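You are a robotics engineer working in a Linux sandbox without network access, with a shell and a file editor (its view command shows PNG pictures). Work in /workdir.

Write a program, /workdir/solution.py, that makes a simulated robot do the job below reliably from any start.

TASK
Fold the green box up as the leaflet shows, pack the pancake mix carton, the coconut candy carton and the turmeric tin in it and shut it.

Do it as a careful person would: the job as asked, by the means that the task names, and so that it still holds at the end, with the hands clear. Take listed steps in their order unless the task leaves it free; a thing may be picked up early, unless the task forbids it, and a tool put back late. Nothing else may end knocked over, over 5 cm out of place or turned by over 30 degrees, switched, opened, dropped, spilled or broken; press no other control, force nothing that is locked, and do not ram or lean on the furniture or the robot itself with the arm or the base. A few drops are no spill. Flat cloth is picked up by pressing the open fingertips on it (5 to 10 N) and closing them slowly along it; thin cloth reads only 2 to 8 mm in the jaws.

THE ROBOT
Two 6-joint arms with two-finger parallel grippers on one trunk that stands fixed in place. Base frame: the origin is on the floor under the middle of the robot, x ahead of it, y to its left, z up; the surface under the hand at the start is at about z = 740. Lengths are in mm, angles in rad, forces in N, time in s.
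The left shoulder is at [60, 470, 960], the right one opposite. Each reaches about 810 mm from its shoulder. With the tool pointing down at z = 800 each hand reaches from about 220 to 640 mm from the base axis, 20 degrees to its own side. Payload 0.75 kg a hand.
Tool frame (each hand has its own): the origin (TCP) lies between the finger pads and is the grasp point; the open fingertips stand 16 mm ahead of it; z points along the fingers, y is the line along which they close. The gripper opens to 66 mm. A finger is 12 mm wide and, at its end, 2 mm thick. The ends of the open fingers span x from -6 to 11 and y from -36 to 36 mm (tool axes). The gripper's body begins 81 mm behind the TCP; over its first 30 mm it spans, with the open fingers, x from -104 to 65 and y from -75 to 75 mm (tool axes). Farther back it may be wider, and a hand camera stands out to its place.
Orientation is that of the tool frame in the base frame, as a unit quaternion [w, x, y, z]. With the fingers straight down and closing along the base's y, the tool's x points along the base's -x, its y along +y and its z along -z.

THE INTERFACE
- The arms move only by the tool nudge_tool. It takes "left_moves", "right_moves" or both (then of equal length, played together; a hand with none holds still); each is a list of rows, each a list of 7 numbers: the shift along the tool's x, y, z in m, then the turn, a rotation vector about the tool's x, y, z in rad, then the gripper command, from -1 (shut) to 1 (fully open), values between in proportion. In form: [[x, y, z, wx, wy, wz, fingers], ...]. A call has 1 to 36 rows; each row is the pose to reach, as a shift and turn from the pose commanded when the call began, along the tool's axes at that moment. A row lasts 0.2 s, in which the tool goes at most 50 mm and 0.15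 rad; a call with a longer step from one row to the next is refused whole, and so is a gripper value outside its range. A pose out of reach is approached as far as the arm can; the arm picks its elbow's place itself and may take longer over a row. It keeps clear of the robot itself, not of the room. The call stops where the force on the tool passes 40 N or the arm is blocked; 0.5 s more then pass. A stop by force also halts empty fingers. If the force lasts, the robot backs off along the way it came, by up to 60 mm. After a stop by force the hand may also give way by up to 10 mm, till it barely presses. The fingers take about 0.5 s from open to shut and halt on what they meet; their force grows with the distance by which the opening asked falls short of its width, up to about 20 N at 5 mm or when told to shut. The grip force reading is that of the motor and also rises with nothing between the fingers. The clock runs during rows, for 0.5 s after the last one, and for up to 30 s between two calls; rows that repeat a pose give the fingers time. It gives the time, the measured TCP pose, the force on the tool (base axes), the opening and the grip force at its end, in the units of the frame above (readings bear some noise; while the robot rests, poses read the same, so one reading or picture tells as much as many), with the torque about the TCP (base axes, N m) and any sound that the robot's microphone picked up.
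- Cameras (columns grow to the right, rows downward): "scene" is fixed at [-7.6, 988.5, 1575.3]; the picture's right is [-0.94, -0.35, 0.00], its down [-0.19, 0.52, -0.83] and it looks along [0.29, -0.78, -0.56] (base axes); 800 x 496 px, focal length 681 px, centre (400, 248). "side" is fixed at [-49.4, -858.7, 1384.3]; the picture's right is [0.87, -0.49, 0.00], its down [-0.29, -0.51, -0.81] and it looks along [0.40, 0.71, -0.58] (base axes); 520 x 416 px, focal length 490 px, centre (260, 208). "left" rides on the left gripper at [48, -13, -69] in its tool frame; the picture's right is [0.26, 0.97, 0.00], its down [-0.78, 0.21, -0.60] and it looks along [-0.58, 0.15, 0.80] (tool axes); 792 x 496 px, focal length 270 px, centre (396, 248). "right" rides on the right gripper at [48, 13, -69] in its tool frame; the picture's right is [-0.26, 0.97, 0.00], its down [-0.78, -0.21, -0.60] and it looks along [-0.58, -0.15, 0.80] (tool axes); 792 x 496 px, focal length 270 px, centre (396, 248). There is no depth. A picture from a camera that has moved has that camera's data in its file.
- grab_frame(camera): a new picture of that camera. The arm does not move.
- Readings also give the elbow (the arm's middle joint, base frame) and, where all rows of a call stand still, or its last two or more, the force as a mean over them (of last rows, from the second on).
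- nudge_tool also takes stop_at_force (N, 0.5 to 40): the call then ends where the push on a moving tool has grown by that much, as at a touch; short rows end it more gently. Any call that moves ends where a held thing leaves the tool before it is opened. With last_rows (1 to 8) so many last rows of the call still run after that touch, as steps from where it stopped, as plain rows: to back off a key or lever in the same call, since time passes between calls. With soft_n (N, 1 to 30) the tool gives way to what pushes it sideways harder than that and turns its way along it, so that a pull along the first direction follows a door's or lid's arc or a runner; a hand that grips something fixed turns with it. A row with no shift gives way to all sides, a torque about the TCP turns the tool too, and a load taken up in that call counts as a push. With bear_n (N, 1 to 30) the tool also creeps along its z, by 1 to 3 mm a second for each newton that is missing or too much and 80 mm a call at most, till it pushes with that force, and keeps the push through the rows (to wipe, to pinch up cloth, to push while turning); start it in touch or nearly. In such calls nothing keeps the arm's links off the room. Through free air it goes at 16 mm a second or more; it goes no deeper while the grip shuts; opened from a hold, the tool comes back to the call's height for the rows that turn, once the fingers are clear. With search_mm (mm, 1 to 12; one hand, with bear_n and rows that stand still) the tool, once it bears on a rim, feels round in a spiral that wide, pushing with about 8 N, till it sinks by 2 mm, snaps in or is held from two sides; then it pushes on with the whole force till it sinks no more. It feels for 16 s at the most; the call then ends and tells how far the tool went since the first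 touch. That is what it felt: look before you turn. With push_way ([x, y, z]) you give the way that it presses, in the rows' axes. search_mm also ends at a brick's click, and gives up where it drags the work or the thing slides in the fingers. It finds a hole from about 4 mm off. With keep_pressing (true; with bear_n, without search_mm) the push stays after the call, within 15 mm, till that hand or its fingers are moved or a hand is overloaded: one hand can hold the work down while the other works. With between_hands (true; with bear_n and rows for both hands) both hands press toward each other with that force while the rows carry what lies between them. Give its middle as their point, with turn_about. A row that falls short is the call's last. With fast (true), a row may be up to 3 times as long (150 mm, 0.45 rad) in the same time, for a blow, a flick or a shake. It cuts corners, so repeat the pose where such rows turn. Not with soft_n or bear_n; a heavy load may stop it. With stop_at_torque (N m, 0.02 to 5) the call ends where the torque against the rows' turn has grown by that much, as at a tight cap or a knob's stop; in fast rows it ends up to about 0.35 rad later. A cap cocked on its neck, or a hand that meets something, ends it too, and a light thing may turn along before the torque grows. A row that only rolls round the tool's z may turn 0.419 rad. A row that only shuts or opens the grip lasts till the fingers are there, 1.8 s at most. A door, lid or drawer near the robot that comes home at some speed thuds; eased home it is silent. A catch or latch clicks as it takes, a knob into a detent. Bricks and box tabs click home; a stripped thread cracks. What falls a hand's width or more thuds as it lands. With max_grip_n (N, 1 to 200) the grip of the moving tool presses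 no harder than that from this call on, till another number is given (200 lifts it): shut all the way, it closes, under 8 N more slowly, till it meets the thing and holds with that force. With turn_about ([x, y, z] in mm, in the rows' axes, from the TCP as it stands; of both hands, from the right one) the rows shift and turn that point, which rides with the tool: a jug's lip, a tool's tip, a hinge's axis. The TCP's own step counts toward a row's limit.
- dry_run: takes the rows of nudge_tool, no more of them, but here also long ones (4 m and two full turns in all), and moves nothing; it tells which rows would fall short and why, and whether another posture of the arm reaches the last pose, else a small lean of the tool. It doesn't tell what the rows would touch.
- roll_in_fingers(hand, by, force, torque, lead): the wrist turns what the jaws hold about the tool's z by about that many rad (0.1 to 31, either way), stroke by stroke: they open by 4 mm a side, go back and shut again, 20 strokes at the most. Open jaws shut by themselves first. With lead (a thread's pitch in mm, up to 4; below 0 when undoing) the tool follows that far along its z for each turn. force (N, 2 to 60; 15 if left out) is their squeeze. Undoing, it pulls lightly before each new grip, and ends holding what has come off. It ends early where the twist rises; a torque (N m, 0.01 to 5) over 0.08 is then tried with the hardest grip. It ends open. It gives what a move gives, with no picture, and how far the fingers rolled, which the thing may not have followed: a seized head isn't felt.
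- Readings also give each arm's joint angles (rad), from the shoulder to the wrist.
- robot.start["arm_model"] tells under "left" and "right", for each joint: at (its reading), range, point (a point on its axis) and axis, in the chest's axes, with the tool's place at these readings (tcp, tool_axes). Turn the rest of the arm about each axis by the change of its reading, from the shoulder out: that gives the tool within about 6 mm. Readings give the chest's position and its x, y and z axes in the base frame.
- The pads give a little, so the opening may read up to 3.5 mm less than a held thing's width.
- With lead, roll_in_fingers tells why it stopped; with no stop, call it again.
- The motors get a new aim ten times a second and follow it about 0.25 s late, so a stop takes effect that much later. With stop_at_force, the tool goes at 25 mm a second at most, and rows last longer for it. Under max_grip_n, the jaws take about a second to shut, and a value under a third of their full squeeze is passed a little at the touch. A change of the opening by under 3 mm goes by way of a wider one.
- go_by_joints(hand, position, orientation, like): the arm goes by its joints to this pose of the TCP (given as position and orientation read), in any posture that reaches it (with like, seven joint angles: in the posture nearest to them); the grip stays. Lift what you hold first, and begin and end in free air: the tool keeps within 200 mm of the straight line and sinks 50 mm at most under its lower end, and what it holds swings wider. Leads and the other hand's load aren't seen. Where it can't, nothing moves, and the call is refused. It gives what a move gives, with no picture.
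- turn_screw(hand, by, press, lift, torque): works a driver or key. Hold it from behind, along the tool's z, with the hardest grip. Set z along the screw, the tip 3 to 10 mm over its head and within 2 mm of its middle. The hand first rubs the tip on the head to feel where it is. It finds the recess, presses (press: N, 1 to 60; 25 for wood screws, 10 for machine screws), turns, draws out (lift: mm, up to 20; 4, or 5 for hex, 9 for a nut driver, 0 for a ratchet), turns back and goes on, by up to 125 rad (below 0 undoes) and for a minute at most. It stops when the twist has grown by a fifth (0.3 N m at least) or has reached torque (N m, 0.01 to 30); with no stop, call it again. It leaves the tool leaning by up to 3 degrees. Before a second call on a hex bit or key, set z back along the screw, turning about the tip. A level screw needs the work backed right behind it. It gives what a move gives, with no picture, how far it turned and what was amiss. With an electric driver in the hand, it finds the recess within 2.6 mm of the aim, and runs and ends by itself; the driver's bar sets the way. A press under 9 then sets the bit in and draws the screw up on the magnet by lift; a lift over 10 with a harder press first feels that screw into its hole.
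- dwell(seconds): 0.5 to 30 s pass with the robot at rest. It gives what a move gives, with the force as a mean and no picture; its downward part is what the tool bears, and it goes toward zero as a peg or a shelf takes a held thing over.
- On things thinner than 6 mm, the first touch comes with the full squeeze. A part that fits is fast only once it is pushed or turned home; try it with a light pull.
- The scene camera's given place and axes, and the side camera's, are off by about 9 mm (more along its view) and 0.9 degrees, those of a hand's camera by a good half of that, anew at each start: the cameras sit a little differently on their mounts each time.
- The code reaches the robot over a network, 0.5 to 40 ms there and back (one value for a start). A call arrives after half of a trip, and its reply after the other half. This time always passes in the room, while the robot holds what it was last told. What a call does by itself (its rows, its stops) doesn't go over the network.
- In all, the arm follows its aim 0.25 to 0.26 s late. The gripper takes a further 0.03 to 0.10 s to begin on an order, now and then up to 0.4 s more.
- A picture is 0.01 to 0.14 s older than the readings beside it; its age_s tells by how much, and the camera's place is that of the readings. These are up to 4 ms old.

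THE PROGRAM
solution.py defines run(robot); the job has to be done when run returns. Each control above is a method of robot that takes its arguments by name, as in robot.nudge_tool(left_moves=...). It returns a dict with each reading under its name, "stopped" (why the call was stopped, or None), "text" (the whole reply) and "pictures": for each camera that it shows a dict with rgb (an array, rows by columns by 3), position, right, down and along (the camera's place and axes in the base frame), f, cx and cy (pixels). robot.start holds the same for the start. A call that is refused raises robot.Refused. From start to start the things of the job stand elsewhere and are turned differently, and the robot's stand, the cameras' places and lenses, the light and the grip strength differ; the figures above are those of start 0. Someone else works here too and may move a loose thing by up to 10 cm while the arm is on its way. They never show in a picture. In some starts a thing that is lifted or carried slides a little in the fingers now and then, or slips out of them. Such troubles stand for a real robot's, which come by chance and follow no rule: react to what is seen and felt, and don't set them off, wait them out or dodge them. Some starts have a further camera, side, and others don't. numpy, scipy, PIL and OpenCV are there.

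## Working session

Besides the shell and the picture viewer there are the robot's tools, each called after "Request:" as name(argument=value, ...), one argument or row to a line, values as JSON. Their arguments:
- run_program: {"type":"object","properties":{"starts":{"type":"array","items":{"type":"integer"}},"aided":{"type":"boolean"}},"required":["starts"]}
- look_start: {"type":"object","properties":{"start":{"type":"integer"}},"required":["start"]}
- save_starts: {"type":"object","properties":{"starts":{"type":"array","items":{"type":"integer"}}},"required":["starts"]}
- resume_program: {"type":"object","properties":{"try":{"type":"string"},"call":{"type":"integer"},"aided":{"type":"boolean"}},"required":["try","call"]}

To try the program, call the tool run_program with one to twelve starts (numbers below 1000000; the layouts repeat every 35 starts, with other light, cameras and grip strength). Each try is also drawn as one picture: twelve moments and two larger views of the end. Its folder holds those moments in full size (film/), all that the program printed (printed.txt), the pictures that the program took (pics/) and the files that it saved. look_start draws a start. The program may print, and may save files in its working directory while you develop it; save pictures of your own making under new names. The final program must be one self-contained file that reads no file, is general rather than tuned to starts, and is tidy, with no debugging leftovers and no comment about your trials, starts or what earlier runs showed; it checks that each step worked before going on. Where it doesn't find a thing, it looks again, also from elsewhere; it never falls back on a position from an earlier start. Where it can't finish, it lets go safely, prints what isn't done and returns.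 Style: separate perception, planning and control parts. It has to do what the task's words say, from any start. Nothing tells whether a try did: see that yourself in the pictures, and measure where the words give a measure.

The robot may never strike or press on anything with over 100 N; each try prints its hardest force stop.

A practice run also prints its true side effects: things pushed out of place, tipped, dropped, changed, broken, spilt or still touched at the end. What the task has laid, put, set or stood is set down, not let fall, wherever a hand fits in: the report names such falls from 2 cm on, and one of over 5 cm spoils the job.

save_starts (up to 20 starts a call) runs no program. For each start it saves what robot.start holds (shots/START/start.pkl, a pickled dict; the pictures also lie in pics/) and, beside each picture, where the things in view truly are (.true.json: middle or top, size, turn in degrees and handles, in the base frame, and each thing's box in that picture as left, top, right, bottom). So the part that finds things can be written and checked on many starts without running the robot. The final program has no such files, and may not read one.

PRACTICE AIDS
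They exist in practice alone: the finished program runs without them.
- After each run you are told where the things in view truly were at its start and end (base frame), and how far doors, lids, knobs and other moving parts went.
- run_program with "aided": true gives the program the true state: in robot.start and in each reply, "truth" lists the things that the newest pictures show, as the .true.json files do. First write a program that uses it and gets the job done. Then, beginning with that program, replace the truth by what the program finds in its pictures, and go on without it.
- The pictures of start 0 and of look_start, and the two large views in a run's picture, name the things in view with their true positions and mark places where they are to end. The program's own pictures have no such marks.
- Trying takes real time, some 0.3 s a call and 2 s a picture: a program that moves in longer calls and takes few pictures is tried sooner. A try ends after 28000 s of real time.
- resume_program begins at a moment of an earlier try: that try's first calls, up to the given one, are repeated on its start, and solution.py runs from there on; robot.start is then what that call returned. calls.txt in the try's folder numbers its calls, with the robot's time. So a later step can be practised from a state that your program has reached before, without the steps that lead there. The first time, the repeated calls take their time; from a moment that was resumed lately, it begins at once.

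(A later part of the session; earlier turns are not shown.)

```bash
cd /workdir; cat src/c_planning.py
```

```text
# =====================================================================================
# PLANNING
# =====================================================================================

OPEN, AJAR = 66.0, 24.0
SCOOP = -11.0
EAR_GRIPPED = -12.0
LID_SET, LID_LIFTED, LID_HELD = 46.0, 75.0, 150.0
PLATFORM_X, PLATFORM_Z = 173.0, 837.0
ROW_TURNS = np.array([0.07, 0.07, 0.08, 0.12, 0.12, 0.13])


class Way:
    """A way point: the tool's true pose, the opening, and the force that a point of the tool exerts."""

    def __init__(self, T, grip=None, push=(0, 0, 0), at=(5, 0, 16)):
        self.T, self.grip, self.push, self.at = T, grip, np.array(push, float), np.array(at, float)

    def shifted(self, shift, push=(0, 0, 0)):
        return Way(pose(shift) @ self.T, self.grip, push, self.at)


class Stance:
    """A hand that works in the plane across a crease, with its fingers closing in that plane.

    Places are given outward from the crease and upward. A tilt turns the hand in the sense of the
    fold; the lean along the crease and the side that the camera is on stay fixed.
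    """

    INNER, MIDDLE, OUTER = -1, 0, 1

    def __init__(self, box, name, along, lean, flip):
        panel = PANELS[name]
        axes = np.array([panel.outward, -panel.axis, Z]).T
        self.frame = box.frames()[panel.parent] @ pose(panel.pivot - along * panel.axis, axes)
        self.name, self.along, self.lean, self.flip = name, along, lean, flip
        rim = np.vstack([PANELS[n].edge_points for n in family(name)]) - panel.pivot
        self.length = (rim @ panel.outward)[np.abs(rim @ panel.axis + along) < 4].max()
        self.rotation = turn(X * rad(lean)) @ np.array([flip * Y, flip * X, -Z]).T
        self.corner = 5.75 - 4.75 * np.sign(np.round(self.rotation[2, 0], 2))

    def on(self, box):
        """The same stance where the box now lies."""
        return Stance(box, self.name, self.along, self.lean, self.flip)

    def edge(self, degrees):
        """Where the underside of the panel's free edge is."""
        return polar(self.length, degrees, CARD / 2)

    def tip(self, finger, width):
        return np.array([self.corner, self.flip * finger * width / 2, 16.0])

    def way(self, finger, out, up, tilt, width=OPEN, push=(0, 0)):
        R, tip = turn(-Y * rad(tilt)) @ self.rotation, self.tip(finger, width)
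        return Way(self.frame @ pose((out, 0, up) - R @ tip, R), width, self.frame[:3, [0, 2]] @ push, tip)

    def place(self, T, finger, width=OPEN):
        """Where a fingertip is, outward and upward, for a tool pose."""
        return apply(inverse(self.frame) @ T, self.tip(finger, width))[[0, 2]]

    def across(self, force):
        return force @ self.frame[:3, [0, 2]]


def polar(radius, degrees, under=0.0):
    """A point of a panel folded by so many degrees, this far under its middle plane."""
    a = rad(degrees)
    return np.array([radius * np.cos(a) + under * np.sin(a), radius * np.sin(a) - under * np.cos(a)])


FINGER_BALLS = np.array([(5.5, 2, 11, 5), (5, 5, 0, 9), (4, 9, -15, 14), (-6, 13, -32, 15), (12, 13, -32, 15),
                         (-12, 14, -54, 17), (17, 14, -54, 17)], float)
BODY_BALLS = np.array([(0, y, -89, 24) for y in (-55, -27, 0, 27, 55)] + [
    (48, -13, -80, 20), (48, 13, -80, 20), (-80, 0, -105, 31), (-45, 0, -118, 27),
    (0, 0, -125, 42), (0, 0, -165, 40), (0, 0, -200, 44)], float)
TIP_BALLS = 6
BODY_CORNERS = np.array([*product((-20, 20), (-75, -38, 0, 38, 75), (-75, -103)), *product((60,), (-25, 25), (-70, -90)),
                         *product((-104, -60), (-22, 22), (-81, -130)), *product((-40, 40), (-40, 40), (-165, -220))], float)


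def hand_balls(T, width):
    """Balls (x, y, z, radius) that cover a hand, from the fingertips back."""
    fingers = np.stack([(FINGER_BALLS + (0, width / 2, 0, 0)) * (1, s, 1, 1) for s in (1, -1)], axis=1)
    balls = np.vstack([fingers.reshape(-1, 4), BODY_BALLS])
    return np.c_[apply(T, balls[:, :3]), balls[:, 3]]


def arm_balls(arm, q, width):
    elbow, wrist, _, T = arm.links(q)
    forearm = wrist + np.linspace(0.15, 1, 6)[:, None] * (elbow - wrist)
    return np.vstack([hand_balls(T, width), np.c_[forearm, np.full(6, 42.0)]])


def card_balls(box, names):
    """Small balls that cover some panels."""
    frames, points = box.frames(), [np.zeros((0, 3))]
    for name in names:
        rim = PANELS[name].edge_points[::2]
        points += [apply(frames[name], rim + share * (rim.mean(axis=0) - rim) + Z * CARD / 2) for share in (0, 0.5)]
    points = np.vstack(points)
    return np.c_[points, np.full(len(points), 2.0)]


def gap(a, b):
    """The least distance between two sets of balls."""
    if not len(a) or not len(b):
        return np.inf
    return (cdist(a[:, :3], b[:, :3]) - a[:, 3:] - b[:, 3]).min()


def room_gap(T):
    """The least distance of a hand, beyond its fingers, from the table and the robot's platform."""
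    corners = apply(T, BODY_CORNERS)
    outside = np.hypot(np.maximum(corners[:, 0] - PLATFORM_X, 0), np.maximum(corners[:, 2] - PLATFORM_Z, 0))
    tip = apply(T, (0, 0, 16))
    return min(corners[:, 2].min() - TABLE_Z - 8, 3 * outside.min() - 12, max(tip[0] - PLATFORM_X - 35, tip[2] - PLATFORM_Z))


def sweep(arm, ways):
    """How awkward some way points are for an arm, and the balls that it sweeps; None if out of reach."""
    cost, q, balls = 0.0, None, []
    for way in ways:
        q, before = arm.joints(way.T, q), q
        if q is None or before is not None and np.abs(q - before).max() > 2:
            return None
        span = np.linalg.norm(arm.links(q)[1] - arm.shoulder)
        margin = np.minimum(q - arm.limits[:, 0], arm.limits[:, 1] - q).min()
        cost = max(cost, (max(span - 555, 0) / 18) ** 2 + max(0.4 - q[4], 0) * 12 + max(0.3 - margin, 0) * 12)
        balls.append(arm_balls(arm, q, OPEN if way.grip is None else way.grip))
    return cost + 2 * tightness(min(room_gap(way.T) for way in ways), 14), np.array(balls)


def tightness(distance, wanted):
    return (max(wanted - distance, 0) / 6) ** 2


def rank(arm, options, avoid=(), count=1):
    """The options (cost, way points, anything) that suit the arm best and keep clear, with cost and swept balls.

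    avoid lists balls, the distance wanted from them and whether the fingertips may touch them.
    """
    best = []
    for cost, ways, option in sorted(options, key=lambda o: o[0]):
        limit = best[-1][0] if len(best) == count else 40.0
        if cost >= limit:
            break
        swept = sweep(arm, ways)
        if swept and cost + swept[0] < limit:
            cost, balls = cost + swept[0], swept[1]
            for obstacle, wanted, touching in avoid:
                if cost < limit:
                    cost += tightness(gap(balls[:, TIP_BALLS * touching:].reshape(-1, 4), obstacle), wanted)
            if cost < limit:
                best = sorted(best + [(cost, option, balls.reshape(-1, 4))], key=lambda o: o[0])[:count]
    return best


def best_of(plans, what):
    """Of plans (cost, ...), the cheapest, without its cost."""
    if not plans:
        raise Failed(f"no arm posture was found for {what}")
    plan = min(plans, key=lambda p: p[0])
    print("  plan", what, round(plan[0], 1))  # DEBUG
    return plan[1:]


def plan_route(arm, start, end, width, obstacles):
    """Joint angles that lead from start to end around some balls, and the least distance on the way."""
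    def distance(q):
        balls = arm_balls(arm, q, width)
        return min(gap(balls, obstacles), room_gap(arm.tool(q)) + 10, (balls[:, 2] - balls[:, 3]).min() - TABLE_Z - 12)

    def aside(q, rise, back):
        T = arm.tool(q)
        return arm.joints(pose(rise * Z + back * unit((arm.shoulder - T[:3, 3]) * (1, 1, 0))) @ T, q)

    wanted = min(28.0, distance(start) - 1, distance(end) - 1)
    best = (-np.inf, None)
    for rise, back in sorted(product((0, 45, 90, 150, 220), (0, 50, 110, 190)), key=sum):
        corners = [start, aside(start, rise, back), aside(end, rise, back), end]
        corners = [q for q in corners if q is not None]
        path = [a + (b - a) * share for a, b in zip(corners, corners[1:]) if np.abs(b - a).max() > 1e-4
                for share in np.linspace(0, 1, int(np.abs((b - a) / ROW_TURNS).max()) + 2)[1:]] or [end]
        least = min(map(distance, path))
        if least >= wanted:
            return path, np.inf
        best = max(best, (least, path), key=lambda b: b[0])
    return best[::-1]


def leaning(arm, point, tilt, heading=0.0, spin=0.0):
    """A tool orientation that leans toward the arm's shoulder, or by heading degrees beside it."""
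    toward = turn(Z * rad(heading)) @ unit((arm.shoulder - point) * (1, 1, 0))
    upright = np.array([toward, np.cross(-Z, toward), -Z]).T
    return turn(np.cross(Z, toward) * rad(tilt)) @ upright @ turn(Z * rad(spin))


def fingertips(point, R, width=0.0):
    """The way point that sets the lowest corner of the fingertips on a point."""
    corners = np.array([(x, y, 16.0) for x in (1.0, 5.75, 10.5) for y in (-width / 2 - 1, 0, width / 2 + 1)])
    heights = corners @ R[2]
    tip = corners[heights < heights.min() + 0.3].mean(axis=0)
    return Way(pose(point - R @ tip, R), width, at=tip)


def pin_options(arm, spots, shift=(0, 0, 0)):
    """Ways in which the shut fingertips may press on one of the spots (cost, point), and drag it by a shift."""
    options = []
    for (cost, point), tilt, heading, spin in product(spots, (10, 20, 30, 40, 48), (-50, -25, 0, 25, 50), (0, 90, -90)):
        way = fingertips(point, leaning(arm, point, tilt, heading, spin))
        ways = [way, way.shifted(shift)] if np.any(shift) else [way]
        options.append((cost + (tilt / 30) ** 2 + abs(heading) / 60 + abs(spin) / 200, ways, way))
    return options


def family(name):
    return [n for n in PANELS if Box.hangs_on(n, name)]


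def standing_balls(box, without=()):
    """Balls on the panels that do not lie flat."""
    return card_balls(box, [n for n, T in box.frames().items() if T[2, 2] < 0.985 and n not in without])


def holding_way(stance, angle, up, inward=0.0):
    """The outer finger, told to shut, bears on the edge of a panel at some degrees, with its tip so high."""
    way = stance.way(stance.OUTER, stance.edge(angle)[0] + 5 - inward, up, SCOOP, push=polar(-2, angle))
    return Way(way.T, 0.0, way.push, way.at)


def edge_way(stance, angle, radius, above, width):
    """The same hold on a panel's edge, but with the hand turning along with the panel."""
    way = stance.way(stance.OUTER, *polar(radius, angle, -above), SCOOP + angle, width, polar(-2, angle))
    return Way(way.T, 0.0, way.push, way.at)


def over_ways(stance, angles):
    """The outer fingertip pushes a raised panel over through some angles."""
    return [stance.way(stance.OUTER, *polar(stance.length - 10, a, CARD / 2), SCOOP / 2, AJAR, polar(5, a + 90))
            for a in angles]


def plan_fold(arms, box, name, final, obstacles):
    """Which hand folds a panel over, its stance and tilt, and how the other holds the panel's parent down."""
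    standing = standing_balls(box, family(name))
    moving = np.vstack([card_balls(box.folded({name: rad(a)}), family(name)) for a in np.linspace(45, final, 4)])
    plans = []
    for worker in HANDS:
        options = []
        for along, lean, flip in product((-78, -40, 0, 40, 78), range(-40, 41, 10), (1, -1)):
            if abs(along) > 40 and "side" not in name:
                continue
            stance = Stance(box, name, along, lean, flip)
            ways = [stance.way(stance.OUTER, stance.length + 8, up, SCOOP) for up in (-CARD / 2, 60)]
            ways += over_ways(stance, (90, final))
            options.append(((lean / 18) ** 2 + abs(along) / 150, ways, stance))
        for cost, stance, swept in rank(arms[worker], options, [(standing, 8, 0), (obstacles, 15, 0)], 8):
            spots = [((v / 12) ** 2 + (out + 70) ** 2 / 700, apply(stance.frame, (out, v, CARD / 2)))
                     for out in (-75, -90, -105, -120) for v in (-15, 0, 15)]
            avoid = [(swept, 16, 0), (moving, 10, 0), (standing, 10, 0), (obstacles, 15, 0)]
            for more, pin, _ in rank(arms[other(worker)], pin_options(arms[other(worker)], spots), avoid):
                plans.append((cost + more, worker, stance, pin))
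    return best_of(plans, "the " + name)


def plan_pin(arm, box, spots, avoid):
    """How a hand best presses on one of some spots of the flat blank, the first of them for choice."""
    spots = [(k / 2, apply(box.place, (x, y, CARD))) for k, (x, y) in enumerate(spots)]
    return best_of(rank(arm, pin_options(arm, spots), avoid), "holding the box")[0]


def plan_precrease(arms, box, name, obstacles):
    """The right hand's stance at the far end of the blank, to fold it up about the back wall's or the lid's crease."""
    options = [(abs(lean) / 15 + abs(along) / 40, [holding_way(stance, a, stance.edge(a)[1]) for a in (0, 40)], stance)
               for along, lean, flip in product((0, -40, 40), range(-30, 31, 10), (1, -1))
               for stance in [Stance(box, name, along, lean, flip)]]
    return best_of(rank(arms["right"], options, [(obstacles, 8, 0)]), "lifting the lid")


def ear_ways(box, name, lean, flip, angles, width=0.0):
    """The fingers hold an ear from above, leaning toward its crease, while it stands at some angles.

    The wrist cannot roll all the way with it, so they stand askew of an ear that points far outward.
    """
    panel, ways = PANELS[name], []
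    upward = np.sign(panel.pivot[0]) * X
    along = -np.cos(rad(lean)) * upward + np.sin(rad(lean)) * panel.outward
    R = np.array([np.cross(flip * Z, along), flip * Z, along]).T
    grasp = panel.pivot + 45 * panel.outward + 4 * upward
    for a in angles:
        side = np.interp(a, (angles[0], angles[0] + 40), (min(box.angles[panel.parent], rad(93)), rad(90)))
        frame = box.folded({name: rad(a), panel.parent: side}).frames()[name]
        askew = turn(panel.axis * rad(max(EAR_GRIPPED - a, 0))) @ R
        ways.append(Way(frame @ pose(grasp - askew @ (5.75, 0, 16), askew), width))
    return ways


def plan_ears(arms, box, end, obstacles):
    """For the two ears at one end: the hand that folds them, its hold on each, and the other hand's on the floor."""
    worker, toward = ("left", 1) if end == "front" else ("right", -1)
    holds, swept = {}, []
    for name in (f"{side} {end} ear" for side in ("near", "far")):
        angles = np.linspace(np.degrees(box.angles[name]), 160, 8)
        options = [(abs(lean - 6) / 10, ear_ways(box, name, lean, flip, angles), (lean, flip))
                   for lean, flip in product((-6, 0, 6, 12, 18), (1, -1))]
        holds[name], balls = best_of(rank(arms[worker], options, [(obstacles, 15, 0)]), "the " + name)
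        swept.append(balls)
    spots = [((y / 70) ** 2, apply(box.place, (0, toward * y, CARD))) for y in (20, 45, 70, 120)]
    avoid = [(np.vstack(swept), 25, 0), (standing_balls(box), 10, 0), (obstacles, 15, 0)]
    pin = best_of(rank(arms[other(worker)], pin_options(arms[other(worker)], spots), avoid), "holding the box")[0]
    return worker, holds, pin


def wall_point(front, curl, radius):
    """A point on the inner wall's outer face, with the front wall and the two creases above it at some degrees."""
    return (polar(-TOP_HINGE - HALF_DEPTH, front) + polar(TOP_HINGE - INNER_HINGE, front + min(0.85 * curl, 90))
            + polar(radius, front + curl, CARD / 2))


def rolling_ways(stance, front, curl):
    """From under the inner wall's edge, one fingertip rolls it over while the other brings the front wall up."""
    edge = wall_point(front, curl, 51)
    low = max(edge[1] - 19, 5)
    ways = [stance.way(stance.INNER, edge[0] + out, low, -45, 0.0) for out in (10, (low - edge[1]) / 3)]
    for a, b, width in ((10, 62, 10), (25, 75, 36), (42, 85, 44), (60, 90, 44)):
        if a > front + 5:
            ways.append(stance.way(stance.INNER, *wall_point(a, b, 31), -45, width))
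    for a, b, radius in ((78, 98, 36), (90, 110, 30), (90, 135, 27), (90, 160, 24), (90, 180, 22)):
        inner, outer = wall_point(a, b, 31), polar(radius, a, CARD / 2)
        span = outer - inner
        ways.append(stance.way(stance.INNER, *inner, np.degrees(np.arctan2(span[1], span[0])), np.linalg.norm(span)))
    return ways


def plan_front(arms, box, obstacles):
    """The left hand's stance at the front wall, and the right hand's hold on the floor."""
    standing, options = standing_balls(box, family("front")), []
    for lean, flip in product(range(-30, 31, 10), (1, -1)):
        stance = Stance(box, "front", 0, lean, flip)
        ways = [stance.way(stance.OUTER, 118, 0, SCOOP)] + rolling_ways(stance, 0, 40)
        options.append((abs(lean) / 15, ways, stance))
    stance, swept = best_of(rank(arms["left"], options, [(standing, 5, 0), (obstacles, 15, 0)]), "the front wall")
    spots = [((y / 70) ** 2, apply(box.place, (0, y, CARD))) for y in (0, 20, 45, 70)]
    avoid = [(swept, 20, 0), (standing, 10, 0), (obstacles, 15, 0)]
    return stance, best_of(rank(arms["right"], pin_options(arms["right"], spots), avoid), "holding the box")[0]


def good_balls(name, place):
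    good = GOODS[name]
    grid = [(x, y, good.size[2] / 2) for x in np.linspace(-1, 1, 6) * (good.size[0] / 2 - 10)
            for y in np.linspace(-1, 1, 3) * (good.size[1] / 2 - 10)]
    return np.c_[apply(place, grid), np.full(len(grid), 14.0)]


def grasp_in_good(name, spin, lean):
    """The tool's pose in a good's frame: across its width, leaning along its length."""
    R = turn(Z * rad(spin)) @ turn(Y * rad(lean)) @ np.diag([-1.0, 1, -1])
    return pose(Z * (4 + 5 * abs(np.sin(rad(lean)))) - R @ (5.75, 0, 16), R)


def plan_carry(arms, name, place, box, obstacles):
    """The hand that packs a good, its hold on it, and the good's pose in the box."""
    good, plans = GOODS[name], []
    walls = standing_balls(box)
    for hand in HANDS:
        options = []
        for spin, lean, half in product(range(0, 360, 15 if good.round else 180), (0, 12, -12, 24, -24, 35, -35), (0, 180)):
            hold = grasp_in_good(name, spin, lean)
            berth = box.place @ good.berth @ pose(rotation=turn(Z * rad(half - spin)))
            ways = [Way(pose(Z * up) @ T @ hold, OPEN) for T, up in ((place, 0), (place, 60))]
            ends = [Way(pose(Z * up) @ berth @ hold, good.size[1] + 6) for up in (65, 0)]
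            between = [Way(blend(ways[1].T, ends[0].T, share), good.size[1]) for share in (0.33, 0.67)]
            cost = (lean / 20) ** 2 + apart(ways[1].T, ends[0].T)[1] / 3
            options.append((cost, ways + between + ends, (hand, hold, berth)))
        plans += [(cost, *option) for cost, option, _ in rank(arms[hand], options, [(obstacles, 8, 0), (walls, 0, 0)])]
    return best_of(plans, "packing the " + name)


def wall_hold(box, depth, width, across=False):
    """The upright left hand at the middle of the double front wall, with its fingertips so far below the top."""
    R = np.array([-Y, -X, -Z] if across else [X, -Y, -Z]).T
    return Way(box.place @ pose((0, -93.2 + 2.5 * across, WALL + CARD - depth) - R @ (5.75, 0, 16), R), width)


def lid_point(angle, radius, under=CARD / 2):
    """A point on the lid's outer face, with the back wall and then the lid folded by so many degrees in all."""
    return polar(WALL, min(angle, 90)) + polar(radius, angle, under)


def flap_point(angle, flap, radius, under=CARD / 2):
    return lid_point(angle, FLAP_HINGE - LID_HINGE, 0) + polar(radius, angle + flap, under)


def spanning(stance, inner, outer, push=(0, 0)):
    """The way point that sets the two fingertips on two points."""
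    span = outer - inner
    return stance.way(stance.INNER, *inner, np.degrees(np.arctan2(span[1], span[0])), np.linalg.norm(span), push)


def lifting_ways(stance, flap, angles, width=0.0):
    """The fingers hold the flap and carry the lid up through some angles."""
    return [stance.way(stance.MIDDLE, *(flap_point(a, flap - a / 5, 24, 0) - polar(a / 30, a)),
                       a + flap - a / 5 - 90, width) for a in angles]


def pushing_ways(stance, angles):
    """The shut fingers push the lid over from behind: first at its corner, then farther in."""
    ways = []
    for a in angles:
        tip = lid_point(a, np.interp(a, (72, 115), (158, 125)), 3.5)
        if a < 72:
            tip = lid_point(a, FLAP_HINGE - LID_HINGE, 3.5) - polar(25, 72)
        ways.append(stance.way(stance.INNER, *tip, -45, 0.0, polar(2, a + 90)))
    return ways


def bracing_ways(stance):
    """One fingertip slides down the lid toward its hinge, and the other gets behind the back wall."""
    ways = [stance.way(stance.INNER, *lid_point(LID_HELD, s), -40, width, polar(300 / s, LID_HELD + 90))
            for s, width in ((100, 30.0), (70, OPEN), (52, OPEN))]
    return ways


def tucking_ways(stance):
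    """One fingertip holds the lid down while the other folds the flap in and leads it behind the front wall."""
    return [spanning(stance, flap_point(a, flap, radius), lid_point(a, 160), (push, 0)) for a, flap, radius, push in (
        (135, 50, 33, 0), (150, 55, 33, 0), (158, 62, 33, 0), (159, 85, 33, 3), (159, 108, 33, 7),
        (166, 108, 32, 7), (171, 106, 22, 7))]


def plan_lid(arms, box, obstacles):
    """The right hand's stances for lifting and for pushing the lid, and the left hand's hold on the box meanwhile."""
    flap, stances, swept = np.degrees(box.angles["flap"]), [], []
    for path in (lambda s: lifting_ways(s, flap, (0, 40, LID_LIFTED)),
                 lambda s: pushing_ways(s, (25, 60, 90, 125, LID_HELD)) + bracing_ways(s)):
        options = [(abs(lean) / 20, path(stance), stance) for lean, flip in product(range(-30, 31, 10), (1, -1))
                   for stance in [Stance(box, "back", 0, lean, flip)]]
        stance, balls = best_of(rank(arms["right"], options, [(obstacles, 15, 0)]), "raising the lid")
        stances.append(stance)
    lid = np.vstack([card_balls(box.folded({"back": rad(90), "lid": rad(a)}), family("lid")) for a in (0, 20, 40)])
    avoid = [(lid, 20, 0), (standing_balls(box, family("back")), 5, 0), (obstacles, 15, 0)]
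    return *stances, plan_carton_pin(arms, box, avoid)


def plan_carton_pin(arms, box, avoid):
    """How the left hand holds the packed box down by the carton in it."""
    carton = GOODS["pancake mix carton"]
    spots = [((x / 50) ** 2, apply(box.place @ carton.berth, (x, 0, carton.size[2]))) for x in (-45, -25, 0)]
    return best_of(rank(arms["left"], pin_options(arms["left"], spots), avoid), "holding the box")[0]


def plan_tuck(arms, box, obstacles):
    options = [(abs(lean) / 15, tucking_ways(stance), stance) for lean, flip in product(range(-30, 31, 10), (1, -1))
               for stance in [Stance(box, "back", 0, lean, flip)]]
    return best_of(rank(arms["left"], options, [(obstacles, 15, 0)]), "tucking the flap in")[0]
```

```bash
cd /workdir; cat src/e_job.py
```

```text
# =====================================================================================
# CONTROL: the job
# =====================================================================================

class Job:
    def __init__(self, robot):
        self.hands = Hands(robot)
        self.arms = {h: self.hands[h].arm for h in HANDS}
        self.box = None
        self.fixed = np.zeros((0, 4))
        self.places, self.packed = {}, []

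    def angle(self, name):
        """How far a crease is folded, in degrees. The two creases of the wall's top count as one."""
        return np.degrees(self.box.angles[name] + (self.box.angles["inner"] if name == "top" else 0))

    def go(self, name, way):
        self.hands.go(name, way, np.vstack([self.fixed, standing_balls(self.box)]))

    def park(self, name):
        point = np.array([330.0, 380.0 * self.arms[name].side, 900.0])
        self.go(name, Way(pose(point, leaning(self.arms[name], point, 0)), OPEN))

    def press(self, ways, force, above=35):
        """Bring hands down on way points till each bears with about this force."""
        hands = self.hands
        for h, way in ways.items():
            self.go(h, way.shifted(above * Z))
        push = dict.fromkeys(ways, 0.6 * force)
        hands.move({h: [w.shifted(8 * Z)] for h, w in ways.items()}, step=9, free=False)
        hands.move({h: [w, w.shifted(0 * Z, -Z * push[h] / 2), w.shifted(0 * Z, -Z * push[h])]
                    for h, w in ways.items()}, step=6, free=False)
        for _ in range(4):
            off = [h for h in ways if abs(hands[h].force[2] - force) > 3]
            if not off:
                break
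            for h in off:
                push[h] = max(push[h] + np.clip(0.8 * (force - hands[h].force[2]), -6, 8), 0.5 * force)
            hands.move({h: [ways[h].shifted(0 * Z, -Z * push[h])] for h in off}, free=False)
        print("press", {h: (hands[h].force, round(push[h], 1)) for h in ways})  # DEBUG
        return push

    def let_up(self, *names, height=45):
        goals = {h: self.hands[h].goal for h in names}
        self.hands.move({h: [T, pose(10 * Z) @ T, pose(height * Z) @ T] for h, T in goals.items()}, step=10, free=False)

    def drag(self, place):
        """Slide the blank to a place with a hand at each end of its floor."""
        plans, spots = {}, {"left": (0, -140, CARD), "right": (0, 120, CARD)}
        for h, spot in spots.items():
            start, end = apply(self.box.place, spot), apply(place, spot)
            options = pin_options(self.arms[h], [(0, start)], end - start)
            plans[h] = best_of(rank(self.arms[h], options, [(self.fixed, 15, 0), (standing_balls(self.box), 10, 0)]), "sliding the blank")[0]
        push = self.press(plans, 14)
        hands = self.hands
        first = {h: hands[h].pose[:3, 3] for h in HANDS}
        shifts = {h: [apply(blend(self.box.place, place, share), spot) - apply(self.box.place, spot)
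                      for share in np.linspace(0.125, 1, 8)] for h, spot in spots.items()}
        hands.move({h: [plans[h].shifted(s, -Z * push[h]) for s in shifts[h]] for h in HANDS}, step=8, free=False)
        lead = dict.fromkeys(HANDS, 0 * Z)
        for _ in range(3):
            short = {h: (shifts[h][-1] - hands[h].pose[:3, 3] + first[h]) * (1, 1, 0) for h in HANDS}
            print("short", np.round(list(short.values())), [hands[h].force for h in HANDS])  # DEBUG
            if max(map(np.linalg.norm, short.values())) < 3:
                break
            lead = {h: lead[h] + short[h] for h in HANDS}
            hands.move({h: [plans[h].shifted(shifts[h][-1] + lead[h], -Z * push[h])] for h in HANDS}, step=5, free=False)
        for hand in (hands[h] for h in HANDS):
            hand.aim = hand.q
        self.let_up(*HANDS)
        self.locate()

    def touch_down(self, name, way):
        """Lower a hand toward a way point in small steps, till it rests lightly on what lies about there."""
        hands, hand = self.hands, self.hands[name]
        hands.move({name: [way.shifted(10 * Z), way.shifted(5 * Z)]}, step=4, free=False)
        free, lowest, unmoved = hand.force[2], hand.pose[2, 3], 0
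        for height in np.arange(3.8, -18, -1.2):
            hands.move({name: [way.shifted(height * Z)]}, free=False)
            unmoved = (unmoved + 1) * (hand.pose[2, 3] > lowest - 0.4)
            lowest = hand.pose[2, 3]
            eased = 1.5 * unmoved * (lowest < way.T[2, 3] + 2.5)

            if unmoved and hand.force[2] > free + 7 - eased:
                break

    def catch_edge(self, worker, stance, angle):
        """Set the outer fingertip low beside a panel's free edge and shut it softly against the edge."""
        edge = stance.edge(angle)
        if edge[1] > 16:
            self.hands.move({worker: [stance.way(stance.OUTER, *(edge + (5, -12)), SCOOP)]}, step=8)
        else:
            self.touch_down(worker, stance.way(stance.OUTER, edge[0] + 5, -CARD / 2, SCOOP))
        self.hands.set_grip(worker, [0.0] * (6 if angle < 30 else 1), 4)
        self.report("edge w%.0f" % self.hands[worker].width, worker, stance)  # DEBUG

    def nudge_edge(self, worker, stance, angle):
        """Raise a caught edge by the little that its crease's friction keeps up, and let it go."""
        hands, hand = self.hands, self.hands[worker]
        first = stance.place(hand.pose, stance.OUTER, hand.width)[1]
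        hand.restart_from(holding_way(stance, angle, first - 7))
        up = first - 4
        for _ in range(18):
            hands.move({worker: [holding_way(stance, angle, up)]}, step=1.0, free=False, slew=0.012)
            if stance.place(hand.pose, stance.OUTER, hand.width)[1] > first + 1.3:
                break
            up += 0.7 + 0.35 * np.clip(hand.force[2], 0, 6)
        self.report("nudged", worker, stance)  # DEBUG
        hands.set_grip(worker, [OPEN] * 2, 200)

    def lift_panel(self, worker, stance):
        """Carry a panel's edge up its arc by friction, till it stands steeply with the fingertip well behind it.

        The very tip holds little, so a flat panel is first nudged up and then taken lower.
        """
        hands, hand, angle = self.hands, self.hands[worker], self.angle(stance.name)
        hands.move({worker: [stance.way(stance.OUTER, *(stance.edge(angle) + (9, 9)), SCOOP)]}, max_grip_n=200)
        hands.settle(worker)
        self.catch_edge(worker, stance, angle)
        if angle < 3:
            self.nudge_edge(worker, stance, angle)
            self.catch_edge(worker, stance, angle)
        first = stance.place(hand.pose, stance.OUTER, hand.width)[1]
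        top, rise = max(62.0, angle + 5), first - stance.edge(angle)[1] - 1
        hand.restart_from(holding_way(stance, angle, first - 7))
        ways = [holding_way(stance, angle, first - low, 5) for low in (5, 5, 3, 3, 3)]
        ways += [holding_way(stance, a, stance.edge(a)[1] + rise, 5)
                 for a in angle + (top - angle) * np.linspace(0, 1, int((top - angle) / 2.3) + 2) ** 1.25]
        ways += [holding_way(stance, top + 4, stance.edge(top)[1] + min(rise, -9), 5)]
        hands.move({worker: ways}, step=4, free=False, slew=0.008, max_grip_n=5)
        self.report("raised w%.0f" % hand.width, worker, stance)  # DEBUG

    def get_behind(self, worker, stance):
        """Lift a panel till it is seen to lean on the fingertip. Gives the stance as the box then lies."""
        for _ in range(6):
            self.locate()
            rest = self.angle(stance.name)
            self.lift_panel(worker, stance.on(self.box))
            self.locate()
            stance, hand = stance.on(self.box), self.hands[worker]
            tip = stance.place(hand.pose, stance.OUTER, hand.width)
            if self.angle(stance.name) > max(52, rest + 2):
                return stance
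            self.hands.set_grip(worker, [OPEN], 200)
            self.hands.move({worker: [stance.way(stance.OUTER, out, stance.length + 12, SCOOP)
                                      for out in (tip[0] + 20, stance.length + 9)]}, step=12, free=False)
        raise Failed(f"the {stance.name} could not be lifted")

    def push_over(self, worker, stance, final, hold):
        """Fold a raised panel over to some degrees, and hold it there."""
        hands, hand, finger = self.hands, self.hands[worker], stance.OUTER
        radius = stance.length - 10

        def tip():
            return stance.place(hand.pose, finger, hand.width)

        hand.grip = hand.width
        over = min(final, 132)
        ways = over_ways(stance, np.linspace(max(self.angle(stance.name), 72) + 8, over, 6))
        hands.move({worker: ways}, step=6, free=False, max_grip_n=200)
        self.report("over", worker, stance)  # DEBUG
        aim, goal = polar(radius, over, CARD / 2), polar(radius, final, CARD / 2)
        aim += (aim - tip()).clip(-5, 5) * (1, 0)
        for _ in range(8 * (final > over)):
            miss = tip()[1] - goal[1]
            if miss < 1:
                break
            aim += np.clip(min(0.7 * miss + 1.5, (30 - np.linalg.norm(hand.force)) / 2), 0, 10) * np.array([-0.45, -1])
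            hands.move({worker: [stance.way(finger, *aim, SCOOP / 2, AJAR, (-3, -5))] * 6}, step=3, free=False)
            self.report("down", worker, stance)  # DEBUG
        hands.dwell(hold)
        self.report("held", worker, stance)  # DEBUG
        ways = [stance.way(finger, *polar(radius - 3, a, 6), SCOOP / 2, AJAR) for a in np.linspace(final - 15, 0.6 * final, 3)]
        out = polar(stance.length, 0.6 * final - 8)[0] + 10
        ways += [stance.way(finger, out, up, SCOOP / 2, AJAR) for up in (radius, stance.length + 25)]
        hands.move({worker: ways}, step=12, free=False)
        self.report("done", worker, stance)  # DEBUG

    def fold_over(self, name, final, hold):
        """Crease a panel so far over that it springs back to about upright."""
        worker, stance, pin = plan_fold(self.arms, self.box, name, final, self.fixed)
        print("==", name, worker, stance.along, stance.lean, stance.flip, "pin", np.round(apply(inverse(stance.frame) @ pin.T, pin.at)), np.round(pin.T[:3, 2], 2))  # DEBUG
        self.park(other(worker))
        self.go(worker, stance.way(stance.OUTER, stance.length + 8, stance.length + 10, SCOOP))
        self.press({other(worker): pin}, 22)
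        self.push_over(worker, self.get_behind(worker, stance), final, hold)
        self.let_up(other(worker))
        self.locate()

    def note(self, tag):  # DEBUG
        r = self.hands.robot.grab_frame(camera="scene"); b = {t["name"]: t for t in r["truth"]}["green box"]  # DEBUG
        print(tag, b["centre"], b["yaw"], b.get("tilt"), angles(r))  # DEBUG

    def turn_ear(self, worker, name, hold, final):
        """Pinch an ear and turn it about its crease to some degrees."""
        hands, angle = self.hands, self.angle(name)
        start = ear_ways(self.box, name, *hold, [angle], 30.0)[0]
        self.go(worker, start.shifted(50 * Z))
        hands.move({worker: [start]}, step=12)
        hands.settle(worker)
        first = max(angle, EAR_GRIPPED)
        hands.move({worker: ear_ways(self.box, name, *hold, np.linspace(angle, first + 0.1, 4), 18.0)}, step=10, free=False)
        hands.set_grip(worker, [0.0] * 5, 10)
        there = ear_ways(self.box, name, *hold, np.linspace(first, final, 20))
        hands.move({worker: there}, step=25, free=False)
        hands.dwell(2.5)
        print(name, hold, "pushed", np.degrees(true_box(hands).angles[name]).round(), np.degrees(true_box(hands).angles[PANELS[name].parent]).round(), hands[worker].force, hands[worker].width, apart(hands[worker].pose, there[-1].T))  # DEBUG
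        back = ear_ways(self.box, name, *hold, [-90, *np.linspace(final, 90, 7)])[2:]
        free = Way(back[-1].T, 24.0)
        hands.move({worker: back + [free, free, free, free.shifted(50 * Z)]}, step=25, free=False, max_grip_n=200)

    def fold_ears(self, end, final):
        worker, holds, pin = plan_ears(self.arms, self.box, end, self.fixed)
        self.park(worker)
        self.press({other(worker): pin}, 15)
        for name, hold in holds.items():
            self.locate()
            self.turn_ear(worker, name, hold, final)
        self.let_up(other(worker))
        self.locate()

    def curl_inner_wall(self, stance):
        """Crease the inner wall till its edge stands well off the table."""
        inner = Stance(self.box, "top", 0, stance.lean, stance.flip)
        self.go("left", inner.way(inner.OUTER, inner.length + 8, inner.length + 10, SCOOP))
        inner = self.get_behind("left", inner)
        self.hands["left"].grip = self.hands["left"].width
        ways = [inner.way(inner.OUTER, out, 45, SCOOP, 40.0, (-4, 0)) for out in (16, 6, 35, 64)]
        self.hands.move({"left": ways[:2]}, step=6, free=False, max_grip_n=200)
        self.report("curled", "left", inner)  # DEBUG
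        self.hands.move({"left": [way.shifted(0 * Z) for way in ways[2:]] + [ways[-1].shifted(25 * Z)]}, step=10, free=False)

    def fold_front(self):
        hands = self.hands
        stance, pin = plan_front(self.arms, self.box, self.fixed)
        print("== front", stance.lean, stance.flip, "pin", np.round(apply(inverse(self.box.place) @ pin.T, pin.at)), np.round(pin.T[:3, 2], 2))  # DEBUG
        self.park("left")
        self.press({"right": pin}, 22)
        self.curl_inner_wall(stance)
        self.locate()
        state(self)  # DEBUG
        stance = stance.on(self.box)
        ways = rolling_ways(stance, self.angle("front"), self.angle("top"))
        self.go("left", ways[0].shifted(30 * Z + 15 * stance.frame[:3, 0]))
        hands.move({"left": ways[:1]}, step=10)
        for way in ways[1:]:
            hands.move({"left": [way]}, step=6, free=False)
            b = true_box(hands, True); print("inner", np.round(stance.on(b).place(hands["left"].pose, -1, hands["left"].width)), "w%.0f" % hands["left"].width, "F", np.round(stance.across(hands["left"].force)), [round(np.degrees(b.angles[n])) for n in ("front", "top", "inner", "near side", "far side", "near front ear", "far front ear")], np.round(b.place[:2, 3]))  # DEBUG
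        self.snap_tabs(stance)
        self.let_up("left")
        self.seat_tabs()
        self.let_up("right")
        self.locate()

    def snap_tabs(self, stance):
        """Pinch the double wall low down and ease it upward, till the tabs ride over the floor into their slots."""
        hands = self.hands

        def pinch(up, width):
            return Way(stance.way(stance.MIDDLE, -7 - width / 14, up, 0, 0).T, width)

        for _ in range(2):
            hands.move({"left": [pinch(25, 26), pinch(8, 28)] + [pinch(8, 0)] * 5}, step=3, free=False)
            for up in (13, 17):
                hands.move({"left": [pinch(up, 0)] * 3}, step=3, free=False)
                print("snap", hands["left"].width)  # DEBUG
                if hands["left"].width < 11:
                    hands.set_grip("left", [14, 20, 30], 200)
                    return
        raise Failed("the tabs did not go into their slots")

    def seat_tabs(self):
        self.press({"left": wall_hold(self.box, 0, 0.0, True)}, 27)
        self.hands.dwell(2)
        print("seated", np.degrees([true_box(self.hands).angles[n] for n in ("front", "top", "inner")]).round())  # DEBUG
        self.let_up("left")

    def pack(self, name):
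        hands = self.hands
        place = self.places[name]
        others = [good_balls(n, T) for n, T in self.places.items() if n != name and n not in self.packed]
        worker, hold, berth = plan_carry(self.arms, name, place, self.box, np.vstack([self.fixed, *others]))
        hand, width = hands[worker], GOODS[name].size[1]
        self.park(other(worker))
        self.go(worker, Way(pose(55 * Z) @ place @ hold, OPEN))
        hands.move({worker: [pose(28 * Z) @ place @ hold]})
        hands.settle(worker)
        hands.move({worker: [place @ hold]}, step=8)
        hands.set_grip(worker, [0.0] * 3, 200)
        print(name, worker, "width", hand.width, hand.force)  # DEBUG
        ways = [pose(Z * up) @ T @ hold for T, up in ((place, 70), (berth, 70))]
        hands.move({worker: ways}, step=20, free=False)
        hands.settle(worker)
        hands.move({worker: [pose(12 * Z) @ berth @ hold]}, step=10, free=False)
        hands.settle(worker)
        hands.move({worker: [pose(-1 * Z) @ berth @ hold]}, step=4, free=False)
        hands.set_grip(worker, [width + 7] * 3, 200)
        self.let_up(worker)
        self.packed.append(name)
        self.locate()
        print("at", np.round(apply(inverse(self.box.place), self.places[name][:3, 3]), 1))  # DEBUG

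    def tow(self, place):
        """Pull the box to a place by its front wall."""
        hands = self.hands
        self.go("left", wall_hold(self.box, -25, 34.0))
        hands.move({"left": [wall_hold(self.box, 20, 34.0)]}, step=12)
        hands.set_grip("left", [0.0] * 3, 200)
        there = Box(place, self.box.angles)
        hands.move({"left": [wall_hold(there, 19, 0.0)]}, step=12, free=False)
        hands.set_grip("left", [34.0] * 2, 200)
        self.let_up("left")
        self.locate()

    def lid_note(self, tag):  # DEBUG
        b = true_box(self.hands, True); S = Stance(b, "back", 0, 0, 1)  # DEBUG
        tips = {h: [np.round(apply(inverse(S.frame) @ self.hands[h].pose, (5.75, s * self.hands[h].width / 2, 16))[[0, 2]]).tolist() for s in (1, -1)] for h in HANDS}  # DEBUG
        print(tag, [round(np.degrees(b.angles[n])) for n in ("back", "lid", "flap", "near wing", "far wing")], np.round(b.place[:2, 3]), round(np.degrees(yaw_of(b.place))), tips, [np.round(S.across(self.hands[h].force)).tolist() for h in HANDS])  # DEBUG

    def lift_lid(self, stance):
        """Raise the back wall by the flap, till it stays well up."""
        hands, flap = self.hands, self.angle("flap")
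        start = lifting_ways(stance, flap, [0], 34.0)[0]
        self.go("right", start.shifted(-45 * start.T[:3, 2]))
        hands.move({"right": [start]}, step=12)
        hands.set_grip("right", [0.0] * 3, 200)
        self.lid_note("pinched w%.1f" % hands["right"].width)  # DEBUG
        hands.move({"right": lifting_ways(stance, flap, np.linspace(0, LID_LIFTED, 12))}, step=18, free=False)
        hands.dwell(3)
        self.lid_note("lifted w%.1f" % hands["right"].width)  # DEBUG
        back = lifting_ways(stance, flap, np.linspace(LID_LIFTED, 40, 5))
        free = Way(back[-1].T, 40.0)
        hands.move({"right": back + [free, free, free.shifted(-50 * free.T[:3, 2])]}, step=18, free=False)
        self.locate()

    def shut(self):
        hands = self.hands
        lifting, pushing, pin = plan_lid(self.arms, self.box, self.fixed)
        print("== lid", lifting.lean, lifting.flip, pushing.lean, pushing.flip, np.round(apply(inverse(self.box.place) @ pin.T, pin.at)), np.round(pin.T[:3, 2], 2))  # DEBUG
        self.park("right")
        self.press({"left": pin}, 14)
        self.lift_lid(lifting)
        self.lid_note("rest")  # DEBUG
        ways = pushing_ways(pushing.on(self.box), np.linspace(self.angle("back") + self.angle("lid") - 10, 125, 14))
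        self.go("right", ways[0].shifted(-30 * ways[0].T[:3, 2]))
        for part in (ways[:5], ways[5:10], ways[10:]):
            hands.move({"right": part}, step=15, free=False)
            self.lid_note("pushed")  # DEBUG
        self.box = self.box.folded({"back": rad(90), "lid": rad(37)})
        hands.move({"left": [pose(-up * pin.T[:3, 2] + 0.4 * up * Z) @ pin.T for up in (0, 15, 70)]}, step=12, free=False)
        self.locate()
        pushing = pushing.on(self.box)
        hands.move({"right": pushing_ways(pushing, np.linspace(125, LID_HELD, 5))}, step=10, free=False)
        self.lid_note("lower")  # DEBUG
        hands.move({"right": bracing_ways(pushing)}, step=8, free=False)
        self.lid_note("braced")  # DEBUG
        self.locate()
        stance = plan_tuck(self.arms, self.box, np.vstack([self.fixed, hands.balls("right")]))
        ways = tucking_ways(stance)
        self.go("left", ways[0].shifted(-25 * ways[0].T[:3, 2]))
        for way in ways:
            hands.move({"left": [way]}, step=5, free=False)
            self.lid_note("tuck")  # DEBUG
        hands.move({"left": [stance.way(stance.OUTER, *lid_point(a, 165), 15, OPEN, (0, -push))
                             for a, push in ((171, 0), (175, 3), (180, 8), (180, 12))]}, step=5, free=False)
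        self.lid_note("shut")  # DEBUG
        hands.dwell(3)
        self.let_up(*HANDS)
        self.lid_note("end")  # DEBUG
```

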